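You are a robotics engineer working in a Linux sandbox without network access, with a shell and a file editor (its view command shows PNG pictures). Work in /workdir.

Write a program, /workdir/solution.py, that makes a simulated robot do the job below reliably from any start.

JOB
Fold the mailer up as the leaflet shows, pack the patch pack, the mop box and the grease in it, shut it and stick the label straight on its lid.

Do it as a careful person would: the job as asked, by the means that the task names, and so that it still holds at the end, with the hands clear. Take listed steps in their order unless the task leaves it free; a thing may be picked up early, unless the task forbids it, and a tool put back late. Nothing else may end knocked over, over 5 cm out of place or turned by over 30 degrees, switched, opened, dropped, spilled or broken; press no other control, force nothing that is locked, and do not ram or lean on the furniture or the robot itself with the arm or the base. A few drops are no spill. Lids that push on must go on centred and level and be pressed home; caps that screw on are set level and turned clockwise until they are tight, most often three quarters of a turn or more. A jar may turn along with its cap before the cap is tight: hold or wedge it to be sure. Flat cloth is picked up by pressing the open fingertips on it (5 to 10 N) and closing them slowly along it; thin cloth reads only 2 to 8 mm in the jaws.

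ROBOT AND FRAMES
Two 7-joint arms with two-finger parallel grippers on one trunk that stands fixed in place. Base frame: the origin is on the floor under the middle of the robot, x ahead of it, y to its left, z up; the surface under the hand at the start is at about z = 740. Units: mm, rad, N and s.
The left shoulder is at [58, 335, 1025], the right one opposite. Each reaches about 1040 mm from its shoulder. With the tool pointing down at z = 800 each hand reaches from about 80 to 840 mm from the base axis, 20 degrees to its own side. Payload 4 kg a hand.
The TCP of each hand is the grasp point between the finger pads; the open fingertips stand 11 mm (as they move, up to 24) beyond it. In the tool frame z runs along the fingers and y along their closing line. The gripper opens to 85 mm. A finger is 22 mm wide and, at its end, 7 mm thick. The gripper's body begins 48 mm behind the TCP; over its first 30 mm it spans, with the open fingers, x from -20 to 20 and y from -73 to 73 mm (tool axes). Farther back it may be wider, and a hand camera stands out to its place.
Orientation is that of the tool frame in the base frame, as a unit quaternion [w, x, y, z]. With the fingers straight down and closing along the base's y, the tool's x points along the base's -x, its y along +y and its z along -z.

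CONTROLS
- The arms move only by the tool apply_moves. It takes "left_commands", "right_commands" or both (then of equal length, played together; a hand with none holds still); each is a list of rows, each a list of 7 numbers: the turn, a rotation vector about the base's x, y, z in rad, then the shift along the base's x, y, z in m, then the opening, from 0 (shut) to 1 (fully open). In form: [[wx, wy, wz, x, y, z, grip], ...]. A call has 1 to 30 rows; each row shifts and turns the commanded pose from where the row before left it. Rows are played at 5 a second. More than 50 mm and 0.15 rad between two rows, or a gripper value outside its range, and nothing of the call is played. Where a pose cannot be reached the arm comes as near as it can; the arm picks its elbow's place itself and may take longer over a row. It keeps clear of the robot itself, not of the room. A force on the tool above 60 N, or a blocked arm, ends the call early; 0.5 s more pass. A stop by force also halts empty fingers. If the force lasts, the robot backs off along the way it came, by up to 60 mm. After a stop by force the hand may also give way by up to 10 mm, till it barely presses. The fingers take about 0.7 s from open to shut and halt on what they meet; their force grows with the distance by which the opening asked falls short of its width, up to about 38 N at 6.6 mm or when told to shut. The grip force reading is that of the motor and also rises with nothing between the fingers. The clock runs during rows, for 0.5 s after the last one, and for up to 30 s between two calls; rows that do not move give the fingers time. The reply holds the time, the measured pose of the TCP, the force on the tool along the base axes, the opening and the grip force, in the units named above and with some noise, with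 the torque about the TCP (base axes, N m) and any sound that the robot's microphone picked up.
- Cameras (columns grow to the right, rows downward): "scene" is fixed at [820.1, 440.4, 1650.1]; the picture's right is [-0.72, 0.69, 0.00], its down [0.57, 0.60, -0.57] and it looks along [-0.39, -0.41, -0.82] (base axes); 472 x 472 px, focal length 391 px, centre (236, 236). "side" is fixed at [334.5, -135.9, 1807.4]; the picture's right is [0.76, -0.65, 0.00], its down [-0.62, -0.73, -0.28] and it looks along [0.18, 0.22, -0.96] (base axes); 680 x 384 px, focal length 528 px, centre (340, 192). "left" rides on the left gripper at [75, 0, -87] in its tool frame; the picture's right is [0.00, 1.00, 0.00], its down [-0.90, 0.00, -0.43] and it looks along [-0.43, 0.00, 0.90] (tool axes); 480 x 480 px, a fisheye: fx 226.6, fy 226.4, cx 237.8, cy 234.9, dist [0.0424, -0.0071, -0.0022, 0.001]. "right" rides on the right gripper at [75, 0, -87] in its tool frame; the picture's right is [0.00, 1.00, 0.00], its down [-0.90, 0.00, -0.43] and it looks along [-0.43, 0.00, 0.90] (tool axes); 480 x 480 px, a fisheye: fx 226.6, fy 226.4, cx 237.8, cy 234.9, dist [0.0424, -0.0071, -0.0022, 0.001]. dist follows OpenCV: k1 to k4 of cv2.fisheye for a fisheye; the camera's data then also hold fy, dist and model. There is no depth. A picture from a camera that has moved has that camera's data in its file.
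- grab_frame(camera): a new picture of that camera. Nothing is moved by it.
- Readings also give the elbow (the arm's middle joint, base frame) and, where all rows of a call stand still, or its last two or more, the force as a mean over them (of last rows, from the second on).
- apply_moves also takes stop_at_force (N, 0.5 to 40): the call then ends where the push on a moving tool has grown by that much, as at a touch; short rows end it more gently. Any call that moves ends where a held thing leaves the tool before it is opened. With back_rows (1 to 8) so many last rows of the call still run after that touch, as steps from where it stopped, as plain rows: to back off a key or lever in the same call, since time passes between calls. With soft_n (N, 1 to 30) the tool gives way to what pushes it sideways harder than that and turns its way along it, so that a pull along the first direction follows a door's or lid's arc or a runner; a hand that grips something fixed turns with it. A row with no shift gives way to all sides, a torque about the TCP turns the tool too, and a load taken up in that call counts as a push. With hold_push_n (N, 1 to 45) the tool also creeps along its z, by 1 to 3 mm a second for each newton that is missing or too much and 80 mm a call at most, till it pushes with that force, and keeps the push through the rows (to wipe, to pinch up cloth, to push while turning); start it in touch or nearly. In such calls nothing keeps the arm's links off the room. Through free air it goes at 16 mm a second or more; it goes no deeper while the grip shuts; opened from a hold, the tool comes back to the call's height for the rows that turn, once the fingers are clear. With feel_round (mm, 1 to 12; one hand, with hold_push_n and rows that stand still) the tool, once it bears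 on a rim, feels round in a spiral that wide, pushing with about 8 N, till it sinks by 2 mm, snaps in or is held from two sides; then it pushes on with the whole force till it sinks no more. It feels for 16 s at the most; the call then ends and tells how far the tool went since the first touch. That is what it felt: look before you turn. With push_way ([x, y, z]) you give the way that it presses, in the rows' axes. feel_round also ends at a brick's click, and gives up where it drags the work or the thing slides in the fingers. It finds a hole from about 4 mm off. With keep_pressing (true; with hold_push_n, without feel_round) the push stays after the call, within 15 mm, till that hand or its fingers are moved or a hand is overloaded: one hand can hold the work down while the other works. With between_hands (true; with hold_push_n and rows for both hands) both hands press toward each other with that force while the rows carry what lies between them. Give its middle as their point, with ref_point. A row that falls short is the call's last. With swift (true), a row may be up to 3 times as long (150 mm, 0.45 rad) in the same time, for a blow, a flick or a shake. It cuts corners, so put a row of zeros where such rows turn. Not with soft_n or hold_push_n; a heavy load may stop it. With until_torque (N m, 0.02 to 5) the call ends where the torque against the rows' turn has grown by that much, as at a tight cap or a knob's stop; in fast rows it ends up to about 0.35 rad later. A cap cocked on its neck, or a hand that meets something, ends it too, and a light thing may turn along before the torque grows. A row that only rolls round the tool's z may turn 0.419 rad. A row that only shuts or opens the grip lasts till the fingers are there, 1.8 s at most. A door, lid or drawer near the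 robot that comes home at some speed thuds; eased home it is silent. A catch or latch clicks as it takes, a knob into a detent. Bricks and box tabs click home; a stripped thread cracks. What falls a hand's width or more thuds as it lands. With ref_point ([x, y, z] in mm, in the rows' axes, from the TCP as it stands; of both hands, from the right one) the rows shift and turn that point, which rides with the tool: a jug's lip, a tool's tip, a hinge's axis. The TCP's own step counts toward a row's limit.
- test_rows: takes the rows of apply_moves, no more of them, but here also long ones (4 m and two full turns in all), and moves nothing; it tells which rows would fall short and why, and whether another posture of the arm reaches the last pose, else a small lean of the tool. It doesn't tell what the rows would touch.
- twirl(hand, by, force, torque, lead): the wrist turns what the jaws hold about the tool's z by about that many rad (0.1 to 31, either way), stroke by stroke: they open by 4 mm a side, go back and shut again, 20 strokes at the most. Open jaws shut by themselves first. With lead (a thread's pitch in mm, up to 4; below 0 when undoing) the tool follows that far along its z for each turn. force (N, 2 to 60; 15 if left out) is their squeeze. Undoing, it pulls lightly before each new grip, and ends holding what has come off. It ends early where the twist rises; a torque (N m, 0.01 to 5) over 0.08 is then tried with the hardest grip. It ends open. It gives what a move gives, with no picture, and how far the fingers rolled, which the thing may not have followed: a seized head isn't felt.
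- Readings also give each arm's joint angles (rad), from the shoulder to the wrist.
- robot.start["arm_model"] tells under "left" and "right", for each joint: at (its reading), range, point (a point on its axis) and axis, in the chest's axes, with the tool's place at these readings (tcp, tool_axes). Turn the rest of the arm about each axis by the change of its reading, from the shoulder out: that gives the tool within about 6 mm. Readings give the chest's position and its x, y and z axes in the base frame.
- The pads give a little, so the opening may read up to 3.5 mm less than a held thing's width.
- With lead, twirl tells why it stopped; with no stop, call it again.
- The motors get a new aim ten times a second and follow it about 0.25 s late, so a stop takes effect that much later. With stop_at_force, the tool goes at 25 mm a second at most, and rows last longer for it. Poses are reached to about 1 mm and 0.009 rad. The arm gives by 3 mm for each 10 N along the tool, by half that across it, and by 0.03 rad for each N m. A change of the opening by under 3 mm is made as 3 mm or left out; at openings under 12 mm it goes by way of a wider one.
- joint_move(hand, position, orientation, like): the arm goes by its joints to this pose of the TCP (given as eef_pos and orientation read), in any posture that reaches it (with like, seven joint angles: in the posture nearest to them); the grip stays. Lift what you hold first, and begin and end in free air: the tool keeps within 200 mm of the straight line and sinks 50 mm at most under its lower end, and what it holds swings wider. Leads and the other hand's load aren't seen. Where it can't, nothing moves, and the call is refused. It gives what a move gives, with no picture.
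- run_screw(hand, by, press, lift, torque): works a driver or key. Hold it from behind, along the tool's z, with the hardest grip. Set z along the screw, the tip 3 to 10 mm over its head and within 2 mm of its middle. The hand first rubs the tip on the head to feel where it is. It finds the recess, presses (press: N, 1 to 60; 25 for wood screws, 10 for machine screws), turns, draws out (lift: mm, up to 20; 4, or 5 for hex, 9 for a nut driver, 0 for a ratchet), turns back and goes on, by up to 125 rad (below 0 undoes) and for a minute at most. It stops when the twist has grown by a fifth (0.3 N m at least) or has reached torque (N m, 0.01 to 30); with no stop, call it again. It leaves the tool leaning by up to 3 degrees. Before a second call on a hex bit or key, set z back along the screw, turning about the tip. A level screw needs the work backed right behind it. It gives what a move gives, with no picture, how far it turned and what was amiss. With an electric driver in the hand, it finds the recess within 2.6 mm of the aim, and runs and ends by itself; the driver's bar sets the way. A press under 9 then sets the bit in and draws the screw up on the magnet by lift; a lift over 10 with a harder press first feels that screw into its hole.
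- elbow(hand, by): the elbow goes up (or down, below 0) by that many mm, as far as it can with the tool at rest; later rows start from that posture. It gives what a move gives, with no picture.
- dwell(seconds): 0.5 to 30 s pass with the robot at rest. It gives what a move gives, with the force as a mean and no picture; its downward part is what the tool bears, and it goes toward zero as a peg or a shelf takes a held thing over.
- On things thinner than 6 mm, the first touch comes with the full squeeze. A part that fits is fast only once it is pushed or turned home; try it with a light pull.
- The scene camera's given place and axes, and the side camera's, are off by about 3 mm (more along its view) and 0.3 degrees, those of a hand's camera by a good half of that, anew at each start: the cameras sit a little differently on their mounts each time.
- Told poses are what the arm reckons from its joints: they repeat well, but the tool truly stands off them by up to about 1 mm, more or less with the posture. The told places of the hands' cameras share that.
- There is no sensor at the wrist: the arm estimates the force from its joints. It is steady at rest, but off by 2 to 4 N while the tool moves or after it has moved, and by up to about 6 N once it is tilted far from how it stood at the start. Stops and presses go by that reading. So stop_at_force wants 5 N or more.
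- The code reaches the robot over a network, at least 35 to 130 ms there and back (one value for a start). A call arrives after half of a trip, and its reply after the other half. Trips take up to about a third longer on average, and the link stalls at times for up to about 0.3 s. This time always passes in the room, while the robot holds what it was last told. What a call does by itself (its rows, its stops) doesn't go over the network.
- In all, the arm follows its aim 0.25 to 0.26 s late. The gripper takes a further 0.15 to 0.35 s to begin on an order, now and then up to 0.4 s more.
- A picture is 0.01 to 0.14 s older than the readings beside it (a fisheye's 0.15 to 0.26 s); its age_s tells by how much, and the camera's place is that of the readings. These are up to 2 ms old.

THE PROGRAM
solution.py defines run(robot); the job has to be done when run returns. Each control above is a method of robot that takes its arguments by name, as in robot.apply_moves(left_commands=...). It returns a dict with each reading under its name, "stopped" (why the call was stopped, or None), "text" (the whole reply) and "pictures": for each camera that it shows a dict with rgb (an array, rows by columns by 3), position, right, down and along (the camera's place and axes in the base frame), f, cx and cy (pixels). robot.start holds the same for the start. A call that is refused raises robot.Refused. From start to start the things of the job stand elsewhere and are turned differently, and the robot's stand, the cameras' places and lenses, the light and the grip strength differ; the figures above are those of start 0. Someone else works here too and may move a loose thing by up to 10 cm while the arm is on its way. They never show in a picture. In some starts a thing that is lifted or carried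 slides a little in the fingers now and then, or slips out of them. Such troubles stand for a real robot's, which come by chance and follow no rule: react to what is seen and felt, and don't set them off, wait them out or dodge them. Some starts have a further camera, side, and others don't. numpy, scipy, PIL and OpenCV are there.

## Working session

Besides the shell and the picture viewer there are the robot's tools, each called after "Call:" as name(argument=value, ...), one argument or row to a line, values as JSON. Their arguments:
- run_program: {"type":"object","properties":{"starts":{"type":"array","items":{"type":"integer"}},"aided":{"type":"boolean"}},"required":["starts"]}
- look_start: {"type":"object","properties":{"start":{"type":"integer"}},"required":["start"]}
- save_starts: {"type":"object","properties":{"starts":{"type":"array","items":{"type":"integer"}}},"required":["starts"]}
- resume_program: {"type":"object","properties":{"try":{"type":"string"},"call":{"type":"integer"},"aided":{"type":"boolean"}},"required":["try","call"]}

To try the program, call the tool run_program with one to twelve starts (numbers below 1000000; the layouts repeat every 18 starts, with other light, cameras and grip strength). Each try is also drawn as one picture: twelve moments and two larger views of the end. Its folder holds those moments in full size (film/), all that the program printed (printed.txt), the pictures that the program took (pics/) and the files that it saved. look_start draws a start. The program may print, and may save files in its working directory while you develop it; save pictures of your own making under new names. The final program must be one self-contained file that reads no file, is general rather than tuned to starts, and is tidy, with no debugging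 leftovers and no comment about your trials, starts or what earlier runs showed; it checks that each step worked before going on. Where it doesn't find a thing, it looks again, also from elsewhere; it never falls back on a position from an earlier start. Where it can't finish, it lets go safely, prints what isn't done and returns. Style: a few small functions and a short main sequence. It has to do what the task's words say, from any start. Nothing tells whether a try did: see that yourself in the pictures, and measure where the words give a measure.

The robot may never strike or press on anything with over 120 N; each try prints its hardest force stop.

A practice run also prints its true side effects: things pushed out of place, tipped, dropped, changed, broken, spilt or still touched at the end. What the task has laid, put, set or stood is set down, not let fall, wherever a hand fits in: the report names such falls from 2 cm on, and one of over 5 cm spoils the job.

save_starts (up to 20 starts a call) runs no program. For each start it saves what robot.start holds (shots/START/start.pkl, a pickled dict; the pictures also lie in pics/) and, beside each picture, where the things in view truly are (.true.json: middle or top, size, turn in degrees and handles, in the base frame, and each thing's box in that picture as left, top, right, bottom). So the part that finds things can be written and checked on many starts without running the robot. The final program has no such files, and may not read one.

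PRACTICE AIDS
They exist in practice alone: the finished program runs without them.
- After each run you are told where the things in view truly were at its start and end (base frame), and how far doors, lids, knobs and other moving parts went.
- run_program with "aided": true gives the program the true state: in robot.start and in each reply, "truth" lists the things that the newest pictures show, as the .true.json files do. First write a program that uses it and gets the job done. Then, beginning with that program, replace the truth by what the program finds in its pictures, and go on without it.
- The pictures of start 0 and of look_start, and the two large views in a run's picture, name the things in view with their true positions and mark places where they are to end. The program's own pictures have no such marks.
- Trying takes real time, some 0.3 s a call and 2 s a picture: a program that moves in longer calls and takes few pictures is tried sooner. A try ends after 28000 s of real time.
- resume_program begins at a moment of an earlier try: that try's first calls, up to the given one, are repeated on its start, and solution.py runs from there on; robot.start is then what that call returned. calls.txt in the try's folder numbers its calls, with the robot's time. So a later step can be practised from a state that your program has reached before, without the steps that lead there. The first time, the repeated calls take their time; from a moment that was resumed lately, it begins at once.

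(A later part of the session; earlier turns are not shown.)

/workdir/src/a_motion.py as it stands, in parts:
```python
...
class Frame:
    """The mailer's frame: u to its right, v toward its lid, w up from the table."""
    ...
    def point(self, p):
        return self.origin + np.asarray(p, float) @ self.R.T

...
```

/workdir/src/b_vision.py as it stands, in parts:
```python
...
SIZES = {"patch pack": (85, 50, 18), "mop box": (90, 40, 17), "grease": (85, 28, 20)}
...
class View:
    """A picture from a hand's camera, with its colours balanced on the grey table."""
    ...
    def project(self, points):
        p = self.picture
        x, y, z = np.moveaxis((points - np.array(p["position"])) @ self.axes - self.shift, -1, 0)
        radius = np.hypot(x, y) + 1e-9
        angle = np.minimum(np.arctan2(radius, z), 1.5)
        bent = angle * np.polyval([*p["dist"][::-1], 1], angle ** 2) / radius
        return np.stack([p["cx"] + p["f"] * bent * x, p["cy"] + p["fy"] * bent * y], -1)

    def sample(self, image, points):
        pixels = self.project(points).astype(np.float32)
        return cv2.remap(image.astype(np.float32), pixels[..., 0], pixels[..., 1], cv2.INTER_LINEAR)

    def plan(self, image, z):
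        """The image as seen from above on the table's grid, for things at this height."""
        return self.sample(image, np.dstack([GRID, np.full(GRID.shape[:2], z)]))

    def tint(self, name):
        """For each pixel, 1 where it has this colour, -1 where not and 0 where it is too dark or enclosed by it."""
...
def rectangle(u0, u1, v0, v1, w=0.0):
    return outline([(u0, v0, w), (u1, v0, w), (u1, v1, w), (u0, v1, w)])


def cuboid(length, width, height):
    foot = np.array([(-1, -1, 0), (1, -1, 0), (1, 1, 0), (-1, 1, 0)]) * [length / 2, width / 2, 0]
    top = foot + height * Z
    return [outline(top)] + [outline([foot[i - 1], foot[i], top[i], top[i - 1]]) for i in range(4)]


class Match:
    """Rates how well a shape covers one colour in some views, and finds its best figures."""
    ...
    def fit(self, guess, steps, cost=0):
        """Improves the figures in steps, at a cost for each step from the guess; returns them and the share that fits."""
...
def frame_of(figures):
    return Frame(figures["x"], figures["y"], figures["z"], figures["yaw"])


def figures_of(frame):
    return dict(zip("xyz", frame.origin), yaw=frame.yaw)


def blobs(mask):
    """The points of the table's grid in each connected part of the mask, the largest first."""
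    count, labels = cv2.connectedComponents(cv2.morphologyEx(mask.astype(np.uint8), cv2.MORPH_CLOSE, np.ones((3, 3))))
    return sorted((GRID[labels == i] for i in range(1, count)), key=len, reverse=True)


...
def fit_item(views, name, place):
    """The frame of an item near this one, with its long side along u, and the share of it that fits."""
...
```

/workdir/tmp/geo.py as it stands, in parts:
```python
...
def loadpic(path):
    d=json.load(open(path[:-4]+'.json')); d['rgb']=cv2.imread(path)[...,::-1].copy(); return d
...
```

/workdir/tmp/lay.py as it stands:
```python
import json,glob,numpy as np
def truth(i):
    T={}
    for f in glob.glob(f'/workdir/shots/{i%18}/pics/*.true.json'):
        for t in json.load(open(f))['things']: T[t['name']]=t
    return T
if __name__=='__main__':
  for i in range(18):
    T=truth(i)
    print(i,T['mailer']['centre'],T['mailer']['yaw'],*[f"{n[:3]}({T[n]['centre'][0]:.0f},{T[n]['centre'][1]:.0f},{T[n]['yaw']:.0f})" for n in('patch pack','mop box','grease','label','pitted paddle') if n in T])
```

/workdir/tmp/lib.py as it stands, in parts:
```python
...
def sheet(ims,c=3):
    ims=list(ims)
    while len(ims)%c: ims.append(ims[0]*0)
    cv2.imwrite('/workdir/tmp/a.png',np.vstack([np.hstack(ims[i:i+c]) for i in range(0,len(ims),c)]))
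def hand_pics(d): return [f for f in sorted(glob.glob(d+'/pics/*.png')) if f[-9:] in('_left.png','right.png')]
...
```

Call:
run_program(
  starts=[60,61,62,63,64,65,75],
)

```text
start 60: the program ran to its end; ended at 930 s after 452 calls; force stops 0; side effects: none; picture: runs/063_start60/film.png
truly, at the start (base frame, mm): mailer middle [508.0, 17.0, 741.0], turned 73.0 degrees; patch pack middle [397.0, 326.0, 749.0], turned -86.0 degrees; mailer inside top [504.0, 19.0, 743.0], turned 73.0 degrees; mop box middle [546.0, 376.0, 748.0], turned 170.0 degrees; grease middle [370.0, -291.0, 750.0], turned -125.0 degrees; label middle [479.0, -291.0, 816.0], turned -91.0 degrees; mailer right back ear middle [464.0, 157.0, 741.0], turned to 0.0 degrees (shut 90.0, open 0.0); mailer right inner wall middle [565.0, 200.0, 741.0], turned to 0.0 degrees (shut 90.0, open 0.0); mailer right wall top middle [556.0, 170.0, 741.0], turned to 0.0 degrees (shut 90.0, open 0.0); mailer right lid wing middle [378.0, 172.0, 741.0], turned to 0.0 degrees (shut 90.0, open 0.0); mailer left wall top middle [460.0, -135.0, 741.0], turned to 0.0 degrees (shut 90.0, open 0.0); mailer right outer wall middle [546.0, 139.0, 741.0], turned to -0.0 degrees (shut 90.0, open 0.0); mailer left outer wall middle [470.0, -104.0, 741.0], turned to -0.0 degrees (shut 90.0, open 0.0); mailer left inner wall middle [451.0, -166.0, 741.0], turned to 0.0 degrees (shut 90.0, open 0.0); mailer left back ear middle [392.0, -72.0, 741.0], turned to 0.0 degrees (shut 90.0, open 0.0); mailer left front ear middle [552.0, -122.0, 741.0], turned to -0.0 degrees (shut 90.0, open 0.0)
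truly, at the end (base frame, mm): mailer middle [544.0, 53.0, 741.0], turned -91.0 degrees; patch pack middle [551.0, 105.0, 752.0], turned 177.0 degrees; mailer inside top [548.0, 53.0, 743.0], turned -91.0 degrees; mop box middle [546.0, -3.0, 751.0], turned 1.0 degrees; grease middle [546.0, 49.0, 753.0], turned 0.0 degrees; label middle [543.0, 33.0, 799.0], turned -90.0 degrees; mailer left wall top middle [545.0, 149.0, 800.0], turned to 88.1 degrees (shut 90.0, open 0.0); label feeder middle [532.0, -292.0, 777.0], turned -91.0 degrees; mailer left front ear middle [513.0, 149.0, 769.0], turned to 89.5 degrees (shut 90.0, open 0.0); mailer left lid wing middle [545.0, 140.0, 776.0], turned to 89.8 degrees (shut 90.0, open 0.0); mailer left outer wall middle [545.0, 152.0, 771.0], turned to 89.5 degrees (shut 90.0, open 0.0); mailer left inner wall middle [545.0, 145.0, 771.0], turned to 91.2 degrees (shut 90.0, open 0.0); mailer left back ear middle [576.0, 148.0, 769.0], turned to 89.5 degrees (shut 90.0, open 0.0); mailer lid middle [544.0, 53.0, 797.0], turned to 91.5 degrees (shut 90.0, open 0.0); mailer right wall top middle [543.0, -42.0, 799.0], turned to 92.1 degrees (shut 90.0, open 0.0); mailer front wall middle [487.0, 54.0, 770.0], turned to 89.3 degrees (shut 90.0, open 0.0)
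truly, parts that move: mailer right back ear turns from 90 (shut) to 0 (open) degrees: 0 at the start, -27.8 to 148.4 on the way, 89.5 at the end; mailer right inner wall turns from 90 (shut) to 0 (open) degrees: 0 at the start, 0 to 104.5 on the way, 87.2 at the end; mailer right wall top turns from 90 (shut) to 0 (open) degrees: 0 at the start, -0.4 to 98.6 on the way, 92.1 at the end; mailer right lid wing turns from 90 (shut) to 0 (open) degrees: 0 at the start, 0 to 161.1 on the way, 91.1 at the end; mailer left wall top turns from 90 (shut) to 0 (open) degrees: 0 at the start, 0 to 93.7 on the way, 88.1 at the end; mailer right outer wall turns from 90 (shut) to 0 (open) degrees: -0 at the start, -0 to 90.4 on the way, 89.5 at the end; mailer left outer wall turns from 90 (shut) to 0 (open) degrees: -0 at the start, -0 to 90.4 on the way, 89.5 at the end; mailer left inner wall turns from 90 (shut) to 0 (open) degrees: 0 at the start, 0 to 109.6 on the way, 91.2 at the end
The mailer is folded, packed, shut and labelled.

start 61: the program ran to its end; ended at 1063 s after 499 calls; force stops 0; side effects: none; picture: runs/063_start61/film.png
truly, at the start (base frame, mm): mailer middle [494.0, 89.0, 741.0], turned -95.0 degrees; patch pack middle [748.0, 287.0, 749.0], turned -80.0 degrees; mailer inside top [498.0, 88.0, 743.0], turned -95.0 degrees; mop box middle [573.0, 363.0, 748.0], turned -7.0 degrees; grease middle [495.0, -216.0, 750.0], turned -25.0 degrees; label middle [557.0, -344.0, 816.0], turned -99.0 degrees; mailer left wall top middle [507.0, 248.0, 741.0], turned to 0.0 degrees (shut 90.0, open 0.0); mailer left inner wall middle [509.0, 280.0, 741.0], turned to 0.0 degrees (shut 90.0, open 0.0); mailer left outer wall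 middle [504.0, 216.0, 741.0], turned to -0.0 degrees (shut 90.0, open 0.0); mailer left front ear middle [420.0, 215.0, 741.0], turned to -0.0 degrees (shut 90.0, open 0.0); mailer right inner wall middle [478.0, -102.0, 741.0], turned to 0.0 degrees (shut 90.0, open 0.0); mailer left back ear middle [587.0, 201.0, 741.0], turned to 0.0 degrees (shut 90.0, open 0.0); mailer right wall top middle [481.0, -71.0, 741.0], turned to 0.0 degrees (shut 90.0, open 0.0); mailer right outer wall middle [484.0, -38.0, 741.0], turned to -0.0 degrees (shut 90.0, open 0.0); mailer right front ear middle [400.0, -24.0, 741.0], turned to -0.0 degrees (shut 90.0, open 0.0); mailer front wall middle [409.0, 96.0, 741.0], turned to 0.0 degrees (shut 90.0, open 0.0)
truly, at the end (base frame, mm): mailer middle [544.0, 52.0, 741.0], turned -90.0 degrees; patch pack middle [546.0, 104.0, 752.0], turned 180.0 degrees; mailer inside top [548.0, 52.0, 743.0], turned -90.0 degrees; mop box middle [543.0, -4.0, 751.0], turned 180.0 degrees; grease middle [547.0, 47.0, 753.0], turned 180.0 degrees; label middle [545.0, 33.0, 799.0], turned -90.0 degrees; mailer left wall top middle [544.0, 147.0, 799.0], turned to 92.5 degrees (shut 90.0, open 0.0); mailer left front ear middle [512.0, 147.0, 769.0], turned to 89.5 degrees (shut 90.0, open 0.0); mailer left outer wall middle [544.0, 150.0, 771.0], turned to 89.5 degrees (shut 90.0, open 0.0); mailer left lid wing middle [545.0, 138.0, 776.0], turned to 91.6 degrees (shut 90.0, open 0.0); mailer left inner wall middle [544.0, 143.0, 771.0], turned to 86.8 degrees (shut 90.0, open 0.0); mailer left back ear middle [575.0, 147.0, 769.0], turned to 89.5 degrees (shut 90.0, open 0.0); label feeder middle [610.0, -353.0, 777.0], turned -99.0 degrees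; mailer lid middle [545.0, 52.0, 797.0], turned to 91.5 degrees (shut 90.0, open 0.0); mailer right wall top middle [544.0, -43.0, 800.0], turned to 90.4 degrees (shut 90.0, open 0.0); mailer front wall middle [487.0, 52.0, 770.0], turned to 89.3 degrees (shut 90.0, open 0.0)
truly, parts that move: mailer left wall top turns from 90 (shut) to 0 (open) degrees: 0 at the start, 0 to 98.6 on the way, 92.5 at the end; mailer left inner wall turns from 90 (shut) to 0 (open) degrees: 0 at the start, -0.1 to 109.2 on the way, 86.8 at the end; mailer left outer wall turns from 90 (shut) to 0 (open) degrees: -0 at the start, -0 to 90.5 on the way, 89.5 at the end; mailer left front ear turns from 90 (shut) to 0 (open) degrees: -0 at the start, -2.2 to 151.5 on the way, 89.5 at the end; mailer right inner wall turns from 90 (shut) to 0 (open) degrees: 0 at the start, 0 to 110.6 on the way, 88.9 at the end; mailer left back ear turns from 90 (shut) to 0 (open) degrees: 0 at the start, -26.6 to 151.4 on the way, 89.5 at the end; mailer right wall top turns from 90 (shut) to 0 (open) degrees: 0 at the start, -0.4 to 92.2 on the way, 90.4 at the end; mailer right outer wall turns from 90 (shut) to 0 (open) degrees: -0 at the start, -0 to 90.4 on the way, 89.5 at the end
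Interrupted: stopped in row 8 (left hand): the held thing left the tool; the commanded pose is now the measured one
The mailer is folded, packed, shut and labelled.

start 62: the program ran to its end; ended at 680 s after 317 calls; force stops 0; side effects: none; picture: runs/063_start62/film.png
truly, at the start (base frame, mm): mailer middle [438.0, -82.0, 741.0], turned -77.0 degrees; patch pack middle [589.0, 193.0, 749.0], turned -118.0 degrees; mailer inside top [442.0, -81.0, 743.0], turned -77.0 degrees; mop box middle [450.0, 253.0, 748.0], turned 36.0 degrees; grease middle [409.0, -413.0, 750.0], turned 108.0 degrees; label middle [515.0, -357.0, 816.0], turned -72.0 degrees; label feeder middle [565.0, -340.0, 777.0], turned -72.0 degrees; mailer left lid wing middle [580.0, 61.0, 741.0], turned to 0.0 degrees (shut 90.0, open 0.0); mailer left back ear middle [494.0, 53.0, 741.0], turned to 0.0 degrees (shut 90.0, open 0.0); mailer right inner wall middle [481.0, -269.0, 741.0], turned to 0.0 degrees (shut 90.0, open 0.0); mailer right wall top middle [474.0, -238.0, 741.0], turned to 0.0 degrees (shut 90.0, open 0.0); mailer left wall top middle [403.0, 74.0, 741.0], turned to 0.0 degrees (shut 90.0, open 0.0); mailer left inner wall middle [396.0, 105.0, 741.0], turned to 0.0 degrees (shut 90.0, open 0.0); mailer left outer wall middle [410.0, 42.0, 741.0], turned to -0.0 degrees (shut 90.0, open 0.0); mailer right outer wall middle [466.0, -206.0, 741.0], turned to -0.0 degrees (shut 90.0, open 0.0); mailer right back ear middle [547.0, -180.0, 741.0], turned to 0.0 degrees (shut 90.0, open 0.0)
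truly, at the end (base frame, mm): mailer middle [554.0, 9.0, 741.0], turned -91.0 degrees; patch pack middle [563.0, 62.0, 752.0], turned -6.0 degrees; mailer inside top [558.0, 9.0, 743.0], turned -91.0 degrees; mop box middle [560.0, -41.0, 751.0], turned -174.0 degrees; grease middle [409.0, -413.0, 750.0], turned 108.0 degrees; label middle [515.0, -357.0, 816.0], turned -72.0 degrees; mailer tuck flap middle [612.0, 8.0, 935.0], turned to 0.1 degrees (shut 90.0, open 0.0); mailer left lid wing middle [610.0, 116.0, 855.0], turned to 9.9 degrees (shut 90.0, open 0.0); mailer right lid wing middle [610.0, -100.0, 855.0], turned to 0.1 degrees (shut 90.0, open 0.0); mailer lid middle [612.0, 8.0, 854.0], turned to 0.2 degrees (shut 90.0, open 0.0); mailer left wall top middle [556.0, 104.0, 799.0], turned to 93.0 degrees (shut 90.0, open 0.0); mailer right wall top middle [553.0, -86.0, 799.0], turned to 93.6 degrees (shut 90.0, open 0.0); mailer left outer wall middle [556.0, 108.0, 771.0], turned to 89.5 degrees (shut 90.0, open 0.0); mailer left back ear middle [587.0, 104.0, 769.0], turned to 89.5 degrees (shut 90.0, open 0.0); mailer left inner wall middle [556.0, 101.0, 771.0], turned to 86.3 degrees (shut 90.0, open 0.0); mailer right outer wall middle [553.0, -89.0, 771.0], turned to 89.5 degrees (shut 90.0, open 0.0)
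truly, parts that move: mailer left lid wing turns from 90 (shut) to 0 (open) degrees: 0 at the start, 0 to 12.7 on the way, 9.9 at the end; mailer left back ear turns from 90 (shut) to 0 (open) degrees: 0 at the start, -25.4 to 149.9 on the way, 89.5 at the end; mailer right inner wall turns from 90 (shut) to 0 (open) degrees: 0 at the start, 0 to 98.9 on the way, 85.7 at the end; mailer right wall top turns from 90 (shut) to 0 (open) degrees: 0 at the start, -0.4 to 100 on the way, 93.6 at the end; mailer left wall top turns from 90 (shut) to 0 (open) degrees: 0 at the start, 0 to 93.9 on the way, 93 at the end; mailer left inner wall turns from 90 (shut) to 0 (open) degrees: 0 at the start, 0 to 104.2 on the way, 86.3 at the end; mailer left outer wall turns from 90 (shut) to 0 (open) degrees: -0 at the start, -0 to 90.4 on the way, 89.5 at the end; mailer right outer wall turns from 90 (shut) to 0 (open) degrees: -0 at the start, -0 to 90.4 on the way, 89.5 at the end
Stopped: the mop box is not to be seen. Not done: pack the mop box, pack the grease, fold the tuck flap, fold the left wing, fold the right wing, shut the lid, peel the label off, stick the label on.

start 63: the program ran to its end; ended at 969 s after 466 calls; force stops 0; side effects: none; picture: runs/063_start63/film.png
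truly, at the start (base frame, mm): mailer middle [416.0, -9.0, 741.0], turned -94.0 degrees; patch pack middle [390.0, 305.0, 749.0], turned -128.0 degrees; mailer inside top [420.0, -9.0, 743.0], turned -94.0 degrees; mop box middle [498.0, 259.0, 748.0], turned 5.0 degrees; grease middle [549.0, -260.0, 750.0], turned 65.0 degrees; label middle [421.0, -470.0, 816.0], turned -54.0 degrees; label feeder middle [464.0, -439.0, 777.0], turned -54.0 degrees; mailer right inner wall middle [404.0, -200.0, 741.0], turned to 0.0 degrees (shut 90.0, open 0.0); mailer right back ear middle [492.0, -134.0, 741.0], turned to 0.0 degrees (shut 90.0, open 0.0); mailer right lid wing middle [579.0, -128.0, 741.0], turned to 0.0 degrees (shut 90.0, open 0.0); mailer right wall top middle [406.0, -168.0, 741.0], turned to 0.0 degrees (shut 90.0, open 0.0); mailer right outer wall middle [408.0, -136.0, 741.0], turned to -0.0 degrees (shut 90.0, open 0.0); mailer left outer wall middle [424.0, 118.0, 741.0], turned to -0.0 degrees (shut 90.0, open 0.0); mailer left wall top middle [426.0, 151.0, 741.0], turned to 0.0 degrees (shut 90.0, open 0.0); mailer left inner wall middle [428.0, 182.0, 741.0], turned to 0.0 degrees (shut 90.0, open 0.0); mailer left back ear middle [507.0, 105.0, 741.0], turned to 0.0 degrees (shut 90.0, open 0.0)
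truly, at the end (base frame, mm): mailer middle [546.0, 0.0, 741.0], turned -91.0 degrees; patch pack middle [550.0, 52.0, 752.0], turned 177.0 degrees; mailer inside top [550.0, 0.0, 743.0], turned -91.0 degrees; mop box middle [549.0, -57.0, 751.0], turned 180.0 degrees; grease middle [549.0, -5.0, 753.0], turned 179.0 degrees; label middle [544.0, -17.0, 799.0], turned -90.0 degrees; mailer right wall top middle [545.0, -95.0, 799.0], turned to 92.4 degrees (shut 90.0, open 0.0); mailer left wall top middle [547.0, 96.0, 799.0], turned to 90.9 degrees (shut 90.0, open 0.0); mailer right outer wall middle [545.0, -98.0, 771.0], turned to 89.5 degrees (shut 90.0, open 0.0); mailer left front ear middle [515.0, 96.0, 769.0], turned to 89.5 degrees (shut 90.0, open 0.0); mailer left outer wall middle [547.0, 99.0, 771.0], turned to 89.5 degrees (shut 90.0, open 0.0); mailer right lid wing middle [546.0, -86.0, 776.0], turned to 90.7 degrees (shut 90.0, open 0.0); mailer left lid wing middle [548.0, 87.0, 776.0], turned to 91.1 degrees (shut 90.0, open 0.0); mailer right inner wall middle [545.0, -91.0, 771.0], turned to 86.9 degrees (shut 90.0, open 0.0); mailer left inner wall middle [547.0, 92.0, 771.0], turned to 88.4 degrees (shut 90.0, open 0.0); mailer right back ear middle [576.0, -95.0, 769.0], turned to 89.5 degrees (shut 90.0, open 0.0)
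truly, parts that move: mailer right inner wall turns from 90 (shut) to 0 (open) degrees: 0 at the start, 0 to 99.1 on the way, 86.9 at the end; mailer right back ear turns from 90 (shut) to 0 (open) degrees: 0 at the start, -26.1 to 147.4 on the way, 89.5 at the end; mailer right lid wing turns from 90 (shut) to 0 (open) degrees: 0 at the start, 0 to 159.2 on the way, 90.7 at the end; mailer right wall top turns from 90 (shut) to 0 (open) degrees: 0 at the start, -0.4 to 99.3 on the way, 92.4 at the end; mailer right outer wall turns from 90 (shut) to 0 (open) degrees: -0 at the start, -0 to 90.4 on the way, 89.5 at the end; mailer left outer wall turns from 90 (shut) to 0 (open) degrees: -0 at the start, -0 to 90.5 on the way, 89.5 at the end; mailer left wall top turns from 90 (shut) to 0 (open) degrees: 0 at the start, 0 to 92.8 on the way, 90.9 at the end; mailer left inner wall turns from 90 (shut) to 0 (open) degrees: 0 at the start, 0 to 110.3 on the way, 88.4 at the end
The mailer is folded, packed, shut and labelled.

start 64: the program ran to its end; ended at 1004 s after 468 calls; force stops 0; side effects: none; picture: runs/063_start64/film.png
truly, at the start (base frame, mm): mailer middle [463.0, -57.0, 741.0], turned -107.0 degrees; patch pack middle [542.0, 264.0, 749.0], turned -107.0 degrees; mailer inside top [467.0, -58.0, 743.0], turned -107.0 degrees; mop box middle [635.0, 199.0, 748.0], turned -122.0 degrees; grease middle [433.0, -342.0, 750.0], turned -15.0 degrees; label middle [543.0, -288.0, 816.0], turned -106.0 degrees; label feeder middle [594.0, -303.0, 777.0], turned -106.0 degrees; mailer right back ear middle [508.0, -196.0, 741.0], turned to 0.0 degrees (shut 90.0, open 0.0); mailer left inner wall middle [520.0, 126.0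, 741.0], turned to 0.0 degrees (shut 90.0, open 0.0); mailer right inner wall middle [406.0, -240.0, 741.0], turned to 0.0 degrees (shut 90.0, open 0.0); mailer right wall top middle [416.0, -210.0, 741.0], turned to 0.0 degrees (shut 90.0, open 0.0); mailer right outer wall middle [425.0, -179.0, 741.0], turned to -0.0 degrees (shut 90.0, open 0.0); mailer left wall top middle [510.0, 96.0, 741.0], turned to 0.0 degrees (shut 90.0, open 0.0); mailer right lid wing middle [594.0, -211.0, 741.0], turned to 0.0 degrees (shut 90.0, open 0.0); mailer left outer wall middle [501.0, 65.0, 741.0], turned to -0.0 degrees (shut 90.0, open 0.0); mailer left front ear middle [418.0, 82.0, 741.0], turned to -0.0 degrees (shut 90.0, open 0.0)
truly, at the end (base frame, mm): mailer middle [544.0, 53.0, 741.0], turned -90.0 degrees; patch pack middle [552.0, 106.0, 752.0], turned 1.0 degrees; mailer inside top [548.0, 53.0, 743.0], turned -90.0 degrees; mop box middle [546.0, -3.0, 751.0], turned 3.0 degrees; grease middle [547.0, 48.0, 753.0], turned 180.0 degrees; label middle [545.0, 32.0, 799.0], turned -90.0 degrees; mailer left wall top middle [544.0, 148.0, 799.0], turned to 91.3 degrees (shut 90.0, open 0.0); mailer left front ear middle [513.0, 148.0, 769.0], turned to 89.5 degrees (shut 90.0, open 0.0); mailer left lid wing middle [545.0, 140.0, 776.0], turned to 89.4 degrees (shut 90.0, open 0.0); mailer left outer wall middle [544.0, 151.0, 771.0], turned to 89.5 degrees (shut 90.0, open 0.0); label feeder middle [594.0, -303.0, 777.0], turned -106.0 degrees; mailer left inner wall middle [544.0, 144.0, 771.0], turned to 88.0 degrees (shut 90.0, open 0.0); mailer left back ear middle [576.0, 148.0, 769.0], turned to 89.5 degrees (shut 90.0, open 0.0); mailer lid middle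 [545.0, 53.0, 797.0], turned to 91.5 degrees (shut 90.0, open 0.0); mailer right wall top middle [544.0, -42.0, 799.0], turned to 91.6 degrees (shut 90.0, open 0.0); mailer front wall middle [487.0, 53.0, 770.0], turned to 89.3 degrees (shut 90.0, open 0.0)
truly, parts that move: mailer right back ear turns from 90 (shut) to 0 (open) degrees: 0 at the start, -27.8 to 148.4 on the way, 89.5 at the end; mailer left inner wall turns from 90 (shut) to 0 (open) degrees: 0 at the start, -0.1 to 109.5 on the way, 88 at the end; mailer right inner wall turns from 90 (shut) to 0 (open) degrees: 0 at the start, 0 to 105.2 on the way, 87.7 at the end; mailer right wall top turns from 90 (shut) to 0 (open) degrees: 0 at the start, -0.4 to 92.9 on the way, 91.6 at the end; mailer right outer wall turns from 90 (shut) to 0 (open) degrees: -0 at the start, -0 to 90.4 on the way, 89.5 at the end; mailer left wall top turns from 90 (shut) to 0 (open) degrees: 0 at the start, 0 to 94.4 on the way, 91.3 at the end; mailer right lid wing turns from 90 (shut) to 0 (open) degrees: 0 at the start, 0 to 159.4 on the way, 90.9 at the end; mailer left outer wall turns from 90 (shut) to 0 (open) degrees: -0 at the start, -0 to 90.5 on the way, 89.5 at the end
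The mailer is folded, packed, shut and labelled.

start 65: the program ran to its end; ended at 904 s after 448 calls; force stops 0; side effects: none; picture: runs/063_start65/film.png
truly, at the start (base frame, mm): mailer middle [521.0, 54.0, 741.0], turned -86.0 degrees; patch pack middle [576.0, 365.0, 749.0], turned -75.0 degrees; mailer inside top [525.0, 55.0, 743.0], turned -86.0 degrees; mop box middle [473.0, 408.0, 748.0], turned 77.0 degrees; grease middle [593.0, -319.0, 750.0], turned -99.0 degrees; label middle [660.0, -305.0, 816.0], turned -69.0 degrees; mailer left inner wall middle [509.0, 246.0, 741.0], turned to 0.0 degrees (shut 90.0, open 0.0); mailer left wall top middle [511.0, 214.0, 741.0], turned to 0.0 degrees (shut 90.0, open 0.0); mailer left outer wall middle [513.0, 182.0, 741.0], turned to -0.0 degrees (shut 90.0, open 0.0); mailer left front ear middle [429.0, 168.0, 741.0], turned to -0.0 degrees (shut 90.0, open 0.0); mailer left back ear middle [597.0, 179.0, 741.0], turned to 0.0 degrees (shut 90.0, open 0.0); mailer front wall middle [436.0, 49.0, 741.0], turned to -0.0 degrees (shut 90.0, open 0.0); mailer right inner wall middle [533.0, -137.0, 741.0], turned to 0.0 degrees (shut 90.0, open 0.0); mailer left lid wing middle [684.0, 173.0, 741.0], turned to 0.0 degrees (shut 90.0, open 0.0); mailer back wall middle [607.0, 60.0, 741.0], turned to -0.0 degrees (shut 90.0, open 0.0); mailer right wall top middle [531.0, -105.0, 741.0], turned to 0.0 degrees (shut 90.0, open 0.0)
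truly, at the end (base frame, mm): mailer middle [544.0, 65.0, 741.0], turned -90.0 degrees; patch pack middle [550.0, 118.0, 752.0], turned 177.0 degrees; mailer inside top [548.0, 65.0, 743.0], turned -90.0 degrees; mop box middle [549.0, 10.0, 751.0], turned 3.0 degrees; label middle [545.0, 46.0, 799.0], turned -91.0 degrees; mailer left wall top middle [544.0, 161.0, 800.0], turned to 90.0 degrees (shut 90.0, open 0.0); mailer left front ear middle [512.0, 160.0, 769.0], turned to 89.5 degrees (shut 90.0, open 0.0); mailer left lid wing middle [545.0, 153.0, 776.0], turned to 89.2 degrees (shut 90.0, open 0.0); mailer left outer wall middle [544.0, 164.0, 771.0], turned to 89.5 degrees (shut 90.0, open 0.0); mailer left inner wall middle [544.0, 157.0, 771.0], turned to 89.2 degrees (shut 90.0, open 0.0); mailer left back ear middle [575.0, 161.0, 769.0], turned to 89.5 degrees (shut 90.0, open 0.0); mailer lid middle [545.0, 65.0, 797.0], turned to 91.5 degrees (shut 90.0, open 0.0); mailer front wall middle [488.0, 65.0, 770.0], turned to 89.4 degrees (shut 90.0, open 0.0); mailer tuck flap middle [491.0, 65.0, 769.0], turned to 88.0 degrees (shut 90.0, open 0.0); mailer right wall top middle [545.0, -30.0, 799.0], turned to 91.9 degrees (shut 90.0, open 0.0); mailer back wall middle [600.0, 66.0, 771.0], turned to 90.9 degrees (shut 90.0, open 0.0)
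truly, parts that move: mailer left inner wall turns from 90 (shut) to 0 (open) degrees: 0 at the start, 0 to 110.5 on the way, 89.2 at the end; mailer left wall top turns from 90 (shut) to 0 (open) degrees: 0 at the start, 0 to 92 on the way, 90 at the end; mailer left outer wall turns from 90 (shut) to 0 (open) degrees: -0 at the start, -0 to 90.5 on the way, 89.5 at the end; mailer left front ear turns from 90 (shut) to 0 (open) degrees: -0 at the start, -0.3 to 155.6 on the way, 89.5 at the end; mailer left back ear turns from 90 (shut) to 0 (open) degrees: 0 at the start, -25.4 to 147.4 on the way, 89.5 at the end; mailer front wall turns from 90 (shut) to 0 (open) degrees: -0 at the start, -1.3 to 134.1 on the way, 89.4 at the end; mailer right inner wall turns from 90 (shut) to 0 (open) degrees: 0 at the start, 0 to 110 on the way, 87.4 at the end; mailer left lid wing turns from 90 (shut) to 0 (open) degrees: 0 at the start, -10.5 to 157.1 on the way, 89.2 at the end
Interrupted: stopped in row 16 (right hand): the held thing left the tool; the commanded pose is now the measured one
The mailer is folded, packed, shut and labelled.

start 75: the program ran to its end; ended at 157 s after 78 calls; force stops 0; side effects: none; picture: runs/063_start75/film.png
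truly, at the start (base frame, mm): mailer middle [700.0, 22.0, 741.0], turned 108.0 degrees; patch pack middle [473.0, 372.0, 749.0], turned 90.0 degrees; mailer inside top [696.0, 20.0, 743.0], turned 108.0 degrees; mop box middle [494.0, 198.0, 748.0], turned 158.0 degrees; grease middle [508.0, -207.0, 750.0], turned 6.0 degrees; label middle [618.0, -292.0, 816.0], turned -97.0 degrees; mailer right inner wall middle [641.0, 204.0, 741.0], turned to 0.0 degrees (shut 90.0, open 0.0); mailer right wall top middle [651.0, 174.0, 741.0], turned to 0.0 degrees (shut 90.0, open 0.0); pitted paddle middle [515.0, 525.0, 778.0], turned -90.0 degrees; mailer right outer wall middle [661.0, 143.0, 741.0], turned to -0.0 degrees (shut 90.0, open 0.0); mailer right back ear middle [583.0, 110.0, 741.0], turned to 0.0 degrees (shut 90.0, open 0.0); wooden peg block middle [590.0, 530.0, 765.0], turned -90.0 degrees; mailer right lid wing middle [505.0, 73.0, 741.0], turned to 0.0 degrees (shut 90.0, open 0.0); mailer right front ear middle [743.0, 162.0, 741.0], turned to -0.0 degrees (shut 90.0, open 0.0); mailer tuck flap middle [462.0, -55.0, 741.0], turned to -0.0 degrees (shut 90.0, open 0.0); mailer left lid wing middle [571.0, -134.0, 741.0], turned to 0.0 degrees (shut 90.0, open 0.0)
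truly, at the end (base frame, mm): mailer middle [539.0, 97.0, 742.0], turned 177.0 degrees; patch pack middle [473.0, 372.0, 749.0], turned 90.0 degrees; mailer inside top [539.0, 93.0, 743.0], turned 177.0 degrees; mop box middle [566.0, 336.0, 748.0], turned -180.0 degrees; grease middle [508.0, -221.0, 750.0], turned 0.0 degrees; label middle [618.0, -292.0, 816.0], turned -97.0 degrees; mailer left back ear middle [653.0, 6.0, 742.0], turned to 0.9 degrees (shut 90.0, open 0.0); mailer left wall top middle [698.0, 88.0, 742.0], turned to 0.9 degrees (shut 90.0, open 0.0); mailer left inner wall middle [730.0, 86.0, 742.0], turned to 0.5 degrees (shut 90.0, open 0.0); mailer left outer wall middle [666.0, 89.0, 742.0], turned to 0.0 degrees (shut 90.0, open 0.0); mailer left lid wing middle [637.0, -79.0, 742.0], turned to 0.7 degrees (shut 90.0, open 0.0); mailer left front ear middle [664.0, 174.0, 742.0], turned to 0.2 degrees (shut 90.0, open 0.0); mailer back wall middle [534.0, 12.0, 742.0], turned to -0.0 degrees (shut 90.0, open 0.0); mailer lid middle [529.0, -72.0, 742.0], turned to 0.0 degrees (shut 90.0, open 0.0); mailer right front ear middle [424.0, 189.0, 742.0], turned to -0.0 degrees (shut 90.0, open 0.0); mailer right wall top middle [379.0, 107.0, 741.0], turned to -0.2 degrees (shut 90.0, open 0.0)
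truly, parts that move: mailer right inner wall turns from 90 (shut) to 0 (open) degrees: 0 at the start, 0 to 0 on the way, 0 at the end; mailer right wall top turns from 90 (shut) to 0 (open) degrees: 0 at the start, -0.2 to 0 on the way, -0.2 at the end; mailer right outer wall turns from 90 (shut) to 0 (open) degrees: -0 at the start, -0.2 to -0 on the way, -0 at the end; mailer right back ear turns from 90 (shut) to 0 (open) degrees: 0 at the start, 0 to 0 on the way, 0 at the end; mailer right lid wing turns from 90 (shut) to 0 (open) degrees: 0 at the start, 0 to 0 on the way, -0 at the end; mailer right front ear turns from 90 (shut) to 0 (open) degrees: -0 at the start, -0.2 to 0.3 on the way, -0 at the end; mailer tuck flap turns from 90 (shut) to 0 (open) degrees: -0 at the start, -0 to -0 on the way, -0 at the end; mailer left lid wing turns from 90 (shut) to 0 (open) degrees: 0 at the start, 0 to 0.7 on the way, 0.7 at the end
Interrupted: out of reach, approached as far as the arm can: row 28 (row 28: joint 4 at its end (1 is at the shoulder); short by 8.0 mm and 0.0 rad)
Stopped: out of reach, approached as far as the arm can: row 5 (row 5: joint 4 at its end (1 is at the shoulder); short by 16.0 mm and 0.0 rad). Not done: lay the blank ready, raise the front wall, raise the back wall, fold the right ears in, fold the left ears in, roll the left wall, roll the right wall, pack the patch pack, pack the mop box, pack the grease, fold the tuck flap, fold the left wing, fold the right wing, shut the lid, peel the label off, stick the label on.
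```

```bash
cd /workdir/tmp && ls ../runs/063_start62/pics | grep png | tail -16 | tr '\n' ' '; cat > v24.py <<'E'
from lib import *
fs=hand_pics('/workdir/runs/063_start62')[-10:]
ims=[];tin=[]
for k in range(0,10,2):
    V=[View(loadpic(f),np.zeros(3)) for f in fs[k:k+2]]
    P=Frame(560,-41,742.8,6)
    print(k,[round(fit_item(s,'mop box',P)[1],2) for s in (V,V[:1],V[1:])],[len(p)*16/3600 for p in blobs(np.max([v.plan(v.tint('mop box'),757) for v in V],0)>.5)[:4]])
    if k<6:
      for v in V:
        c=v.project(P.origin).astype(int); cut=lambda im:cv2.resize(cv2.getRectSubPix(im,(100,100),(float(c[0]),float(c[1]))),(250,250))
        ims.append(cut(np.ascontiguousarray(v.picture['rgb'][...,::-1]))); tin.append(cut(cv2.cvtColor(((v.tint('mop box')+1)*127).astype(np.uint8),cv2.COLOR_GRAY2BGR)))
        pts=P.point(rectangle(-30,30,-10,10,17))[None]; print('   ',[np.median(v.sample(a,pts)).round(2) for a in(v.hue,v.saturation,v.light)])
sheet(ims+tin,6)
E
python3 v24.py
```

```text
303_left.png 304_right.png 309_left.png 313_left.png 334_left.png 335_right.png 337_left.png 338_right.png 343_left.png 344_right.png 347_left.png 348_right.png 353_left.png 354_right.png 360_left.png 361_right.png 0 [np.float32(0.48), np.float32(0.58), np.float32(0.43)] [1.031111111111111]
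    [np.float32(219.62), np.float32(0.39), np.float32(0.78)]
    [np.float32(219.78), np.float32(0.34), np.float32(0.86)]
2 [np.float32(0.47), np.float32(0.56), np.float32(0.4)] [0.8666666666666667]
    [np.float32(219.87), np.float32(0.38), np.float32(0.78)]
    [np.float32(220.01), np.float32(0.34), np.float32(0.93)]
4 [np.float32(-0.39), np.float32(-0.02), np.float32(-0.62)] [0.56]
    [np.float32(220.1), np.float32(0.42), np.float32(0.7)]
    [np.float32(220.17), np.float32(0.34), np.float32(0.87)]
6 [np.float32(-0.01), np.float32(0.51), np.float32(-0.35)] [0.8622222222222222]
8 [np.float32(0.03), np.float32(-0.04), np.float32(0.25)] [0.5511111111111111]
```

View /workdir/tmp/a.png

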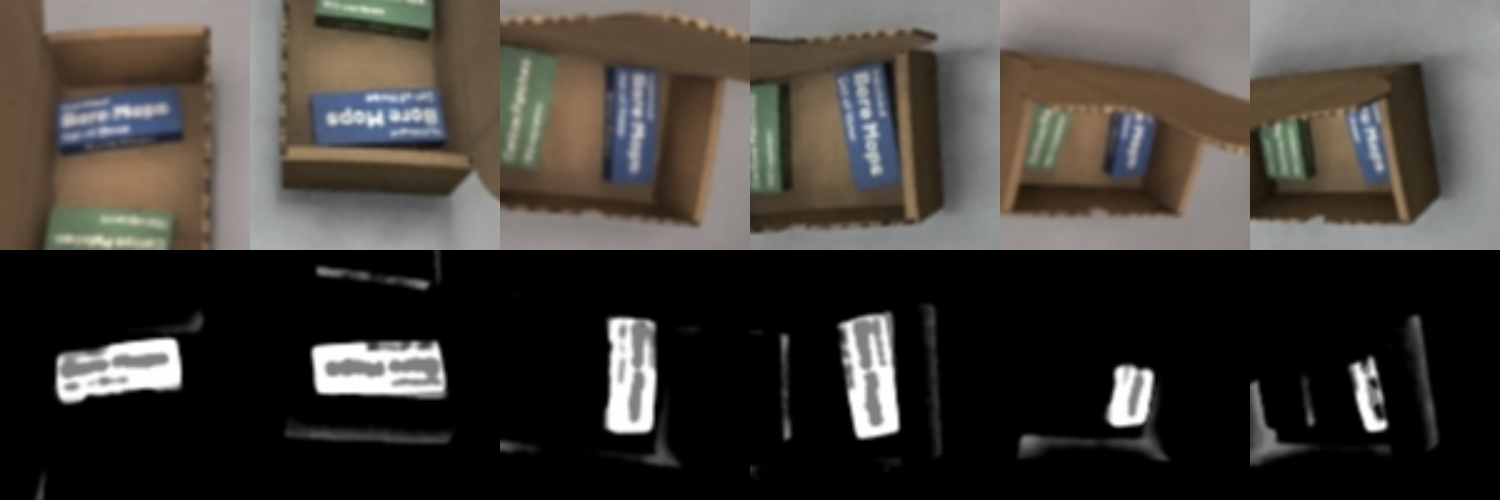

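```bash
cd /workdir/tmp && cat > v25.py <<'E'
from lib import *
from multiprocessing import Pool
def fit2(views,name,place,lo):
    def faces(figures): return [frame_of(figures).point(face) for face in cuboid(*SIZES[name] + np.clip(figures["blur"], lo, 5) * (X + Y))]
    figures, share = Match(views, name, faces).fit(dict(figures_of(place), blur=2), dict(x=6, y=6, yaw=8, blur=1))
    return frame_of(figures), share
def one(d):
    fs=hand_pics(d); num=lambda f:int(f.split('/')[-1][:3]); out=[]
    pairs=[(a,b) for a,b in zip(fs,fs[1:]) if 'left' in a and 'right' in b and num(b)-num(a)==1]
    use=[pairs[1]]+[q for p,q in zip(pairs,pairs[1:]) if num(q[0])-num(p[0])<=4 and num(q[0])>150]
    for k,pr in enumerate(use):
        views=[View(loadpic(f),np.zeros(3)) for f in pr]
        for name,(l,w,h) in SIZES.items():
            for part in blobs(np.max([v.plan(v.tint(name),740+h) for v in views],0)>.5)[:4]:
                if .35<len(part)*16/(l*w)<3:
                    u,v=np.linalg.svd(part-part.mean(0),full_matrices=False)[2][0]; P=Frame(*part.mean(0),740,np.degrees(np.arctan2(v,u)))
                    r=[[fit2(s,name,P,lo) for s in(views,views[:1],views[1:])] for lo in(0,-7)]
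                    out.append((d[-11:],num(pr[0]),name,P.origin[:2].round(),[round(float(x[1]),2) for x in r[0]],[round(float(x[1]),2) for x in r[1]],round(np.linalg.norm(r[0][0][0].origin-r[1][0][0].origin),1)))
    return out
ds=[d for d in sorted(glob.glob('/workdir/runs/0[56]*')) if len(hand_pics(d))>45]
R=sum(Pool(2).map(one,ds),[]); pickle.dump(R,open('v25.pkl','wb')); print(len(ds),len(R))
for r in sorted(R,key=lambda r:max(r[4]))[:32]: print(*r)
E
time python3 v25.py
```

```text
24 288
063_start62 347 mop box [544. -40.] [-0.4, -0.01, -0.61] [-0.27, 0.2, -0.48] 3.0
059_start50 12 grease [660. 651.] [0.19, 0.19, 0.0] [0.61, 0.61, 0.0] 10.1
063_start62 347 patch pack [547.  58.] [-0.26, -0.44, 0.32] [-0.12, -0.32, 0.48] 5.3
063_start62 347 grease [545. 667.] [0.38, 0.38, 0.0] [0.74, 0.74, 0.0] 1.8
063_start61 329 mop box [514. 283.] [0.02, -0.16, 0.52] [0.14, -0.08, 0.74] 3.4
061_start54 328 mop box [559.   4.] [0.16, 0.59, -0.13] [0.39, 0.95, 0.1] 0.7
063_start63 301 mop box [506. 252.] [0.11, -0.05, 0.59] [0.13, -0.03, 0.82] 0.7
063_start60 321 mop box [555.   4.] [0.17, 0.6, -0.19] [0.39, 0.87, 0.06] 2.3
063_start62 337 mop box [562. -39.] [0.5, 0.6, 0.47] [0.77, 0.92, 0.88] 1.9
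059_start51 370 mop box [563.   1.] [0.11, 0.61, -0.11] [0.24, 0.89, 0.16] 2.5
061_start58 311 mop box [553.  -3.] [0.24, 0.64, -0.01] [0.45, 0.91, 0.27] 1.9
061_start54 358 mop box [562.   1.] [0.16, 0.66, -0.07] [0.34, 0.84, 0.16] 1.4
051_start38 311 mop box [545.   4.] [-0.04, 0.68, -0.5] [0.05, 0.91, -0.36] 0.8
055_start42 306 mop box [560.   3.] [0.26, 0.68, 0.03] [0.39, 0.88, 0.31] 1.3
061_start55 339 mop box [555. -48.] [0.38, 0.69, 0.34] [0.51, 0.88, 0.78] 1.0
063_start60 349 mop box [558.   0.] [0.17, 0.69, -0.1] [0.35, 0.93, 0.14] 1.2
061_start57 368 mop box [555.  -1.] [0.13, 0.7, -0.12] [0.18, 0.88, 0.1] 0.8
063_start62 303 mop box [455. 268.] [0.41, 0.28, 0.7] [0.63, 0.44, 0.84] 1.7
061_start54 295 mop box [631. 329.] [0.14, 0.54, 0.71] [0.22, 0.62, 0.77] 3.5
063_start63 334 mop box [556. -54.] [0.26, 0.71, 0.13] [0.49, 0.93, 0.52] 3.0
055_start44 335 mop box [555. -44.] [0.29, 0.72, 0.26] [0.47, 0.92, 0.65] 2.6
055_start45 299 mop box [507. 257.] [0.09, -0.11, 0.72] [0.13, -0.06, 0.85] 0.3
059_start48 345 mop box [557. -32.] [0.31, 0.72, 0.17] [0.47, 0.89, 0.5] 2.1
059_start51 399 mop box [566.  -0.] [0.13, 0.72, 0.14] [0.19, 0.84, 0.36] 0.2
059_start52 308 mop box [553. -55.] [0.36, 0.72, 0.34] [0.44, 0.93, 0.73] 0.6
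061_start59 523 mop box [556. -51.] [0.53, 0.72, 0.39] [0.78, 0.94, 0.77] 1.4
063_start64 336 mop box [558.  -2.] [0.21, 0.72, -0.15] [0.33, 0.88, 0.1] 1.6
055_start42 335 mop box [560.   1.] [0.21, 0.73, 0.19] [0.34, 0.94, 0.35] 1.7
055_start45 333 mop box [552. -56.] [0.33, 0.73, 0.28] [0.5, 0.92, 0.72] 2.9
059_start48 373 mop box [558. -34.] [0.28, 0.73, 0.24] [0.41, 0.93, 0.48] 2.6
061_start56 306 mop box [559.  -3.] [0.07, 0.73, -0.33] [0.14, 0.9, -0.14] 1.0
051_start38 339 mop box [547.   3.] [-0.02, 0.74, -0.36] [0.07, 0.93, -0.19] 2.9
real	1m10.885s
user	2m17.701s
sys	0m0.439s
```

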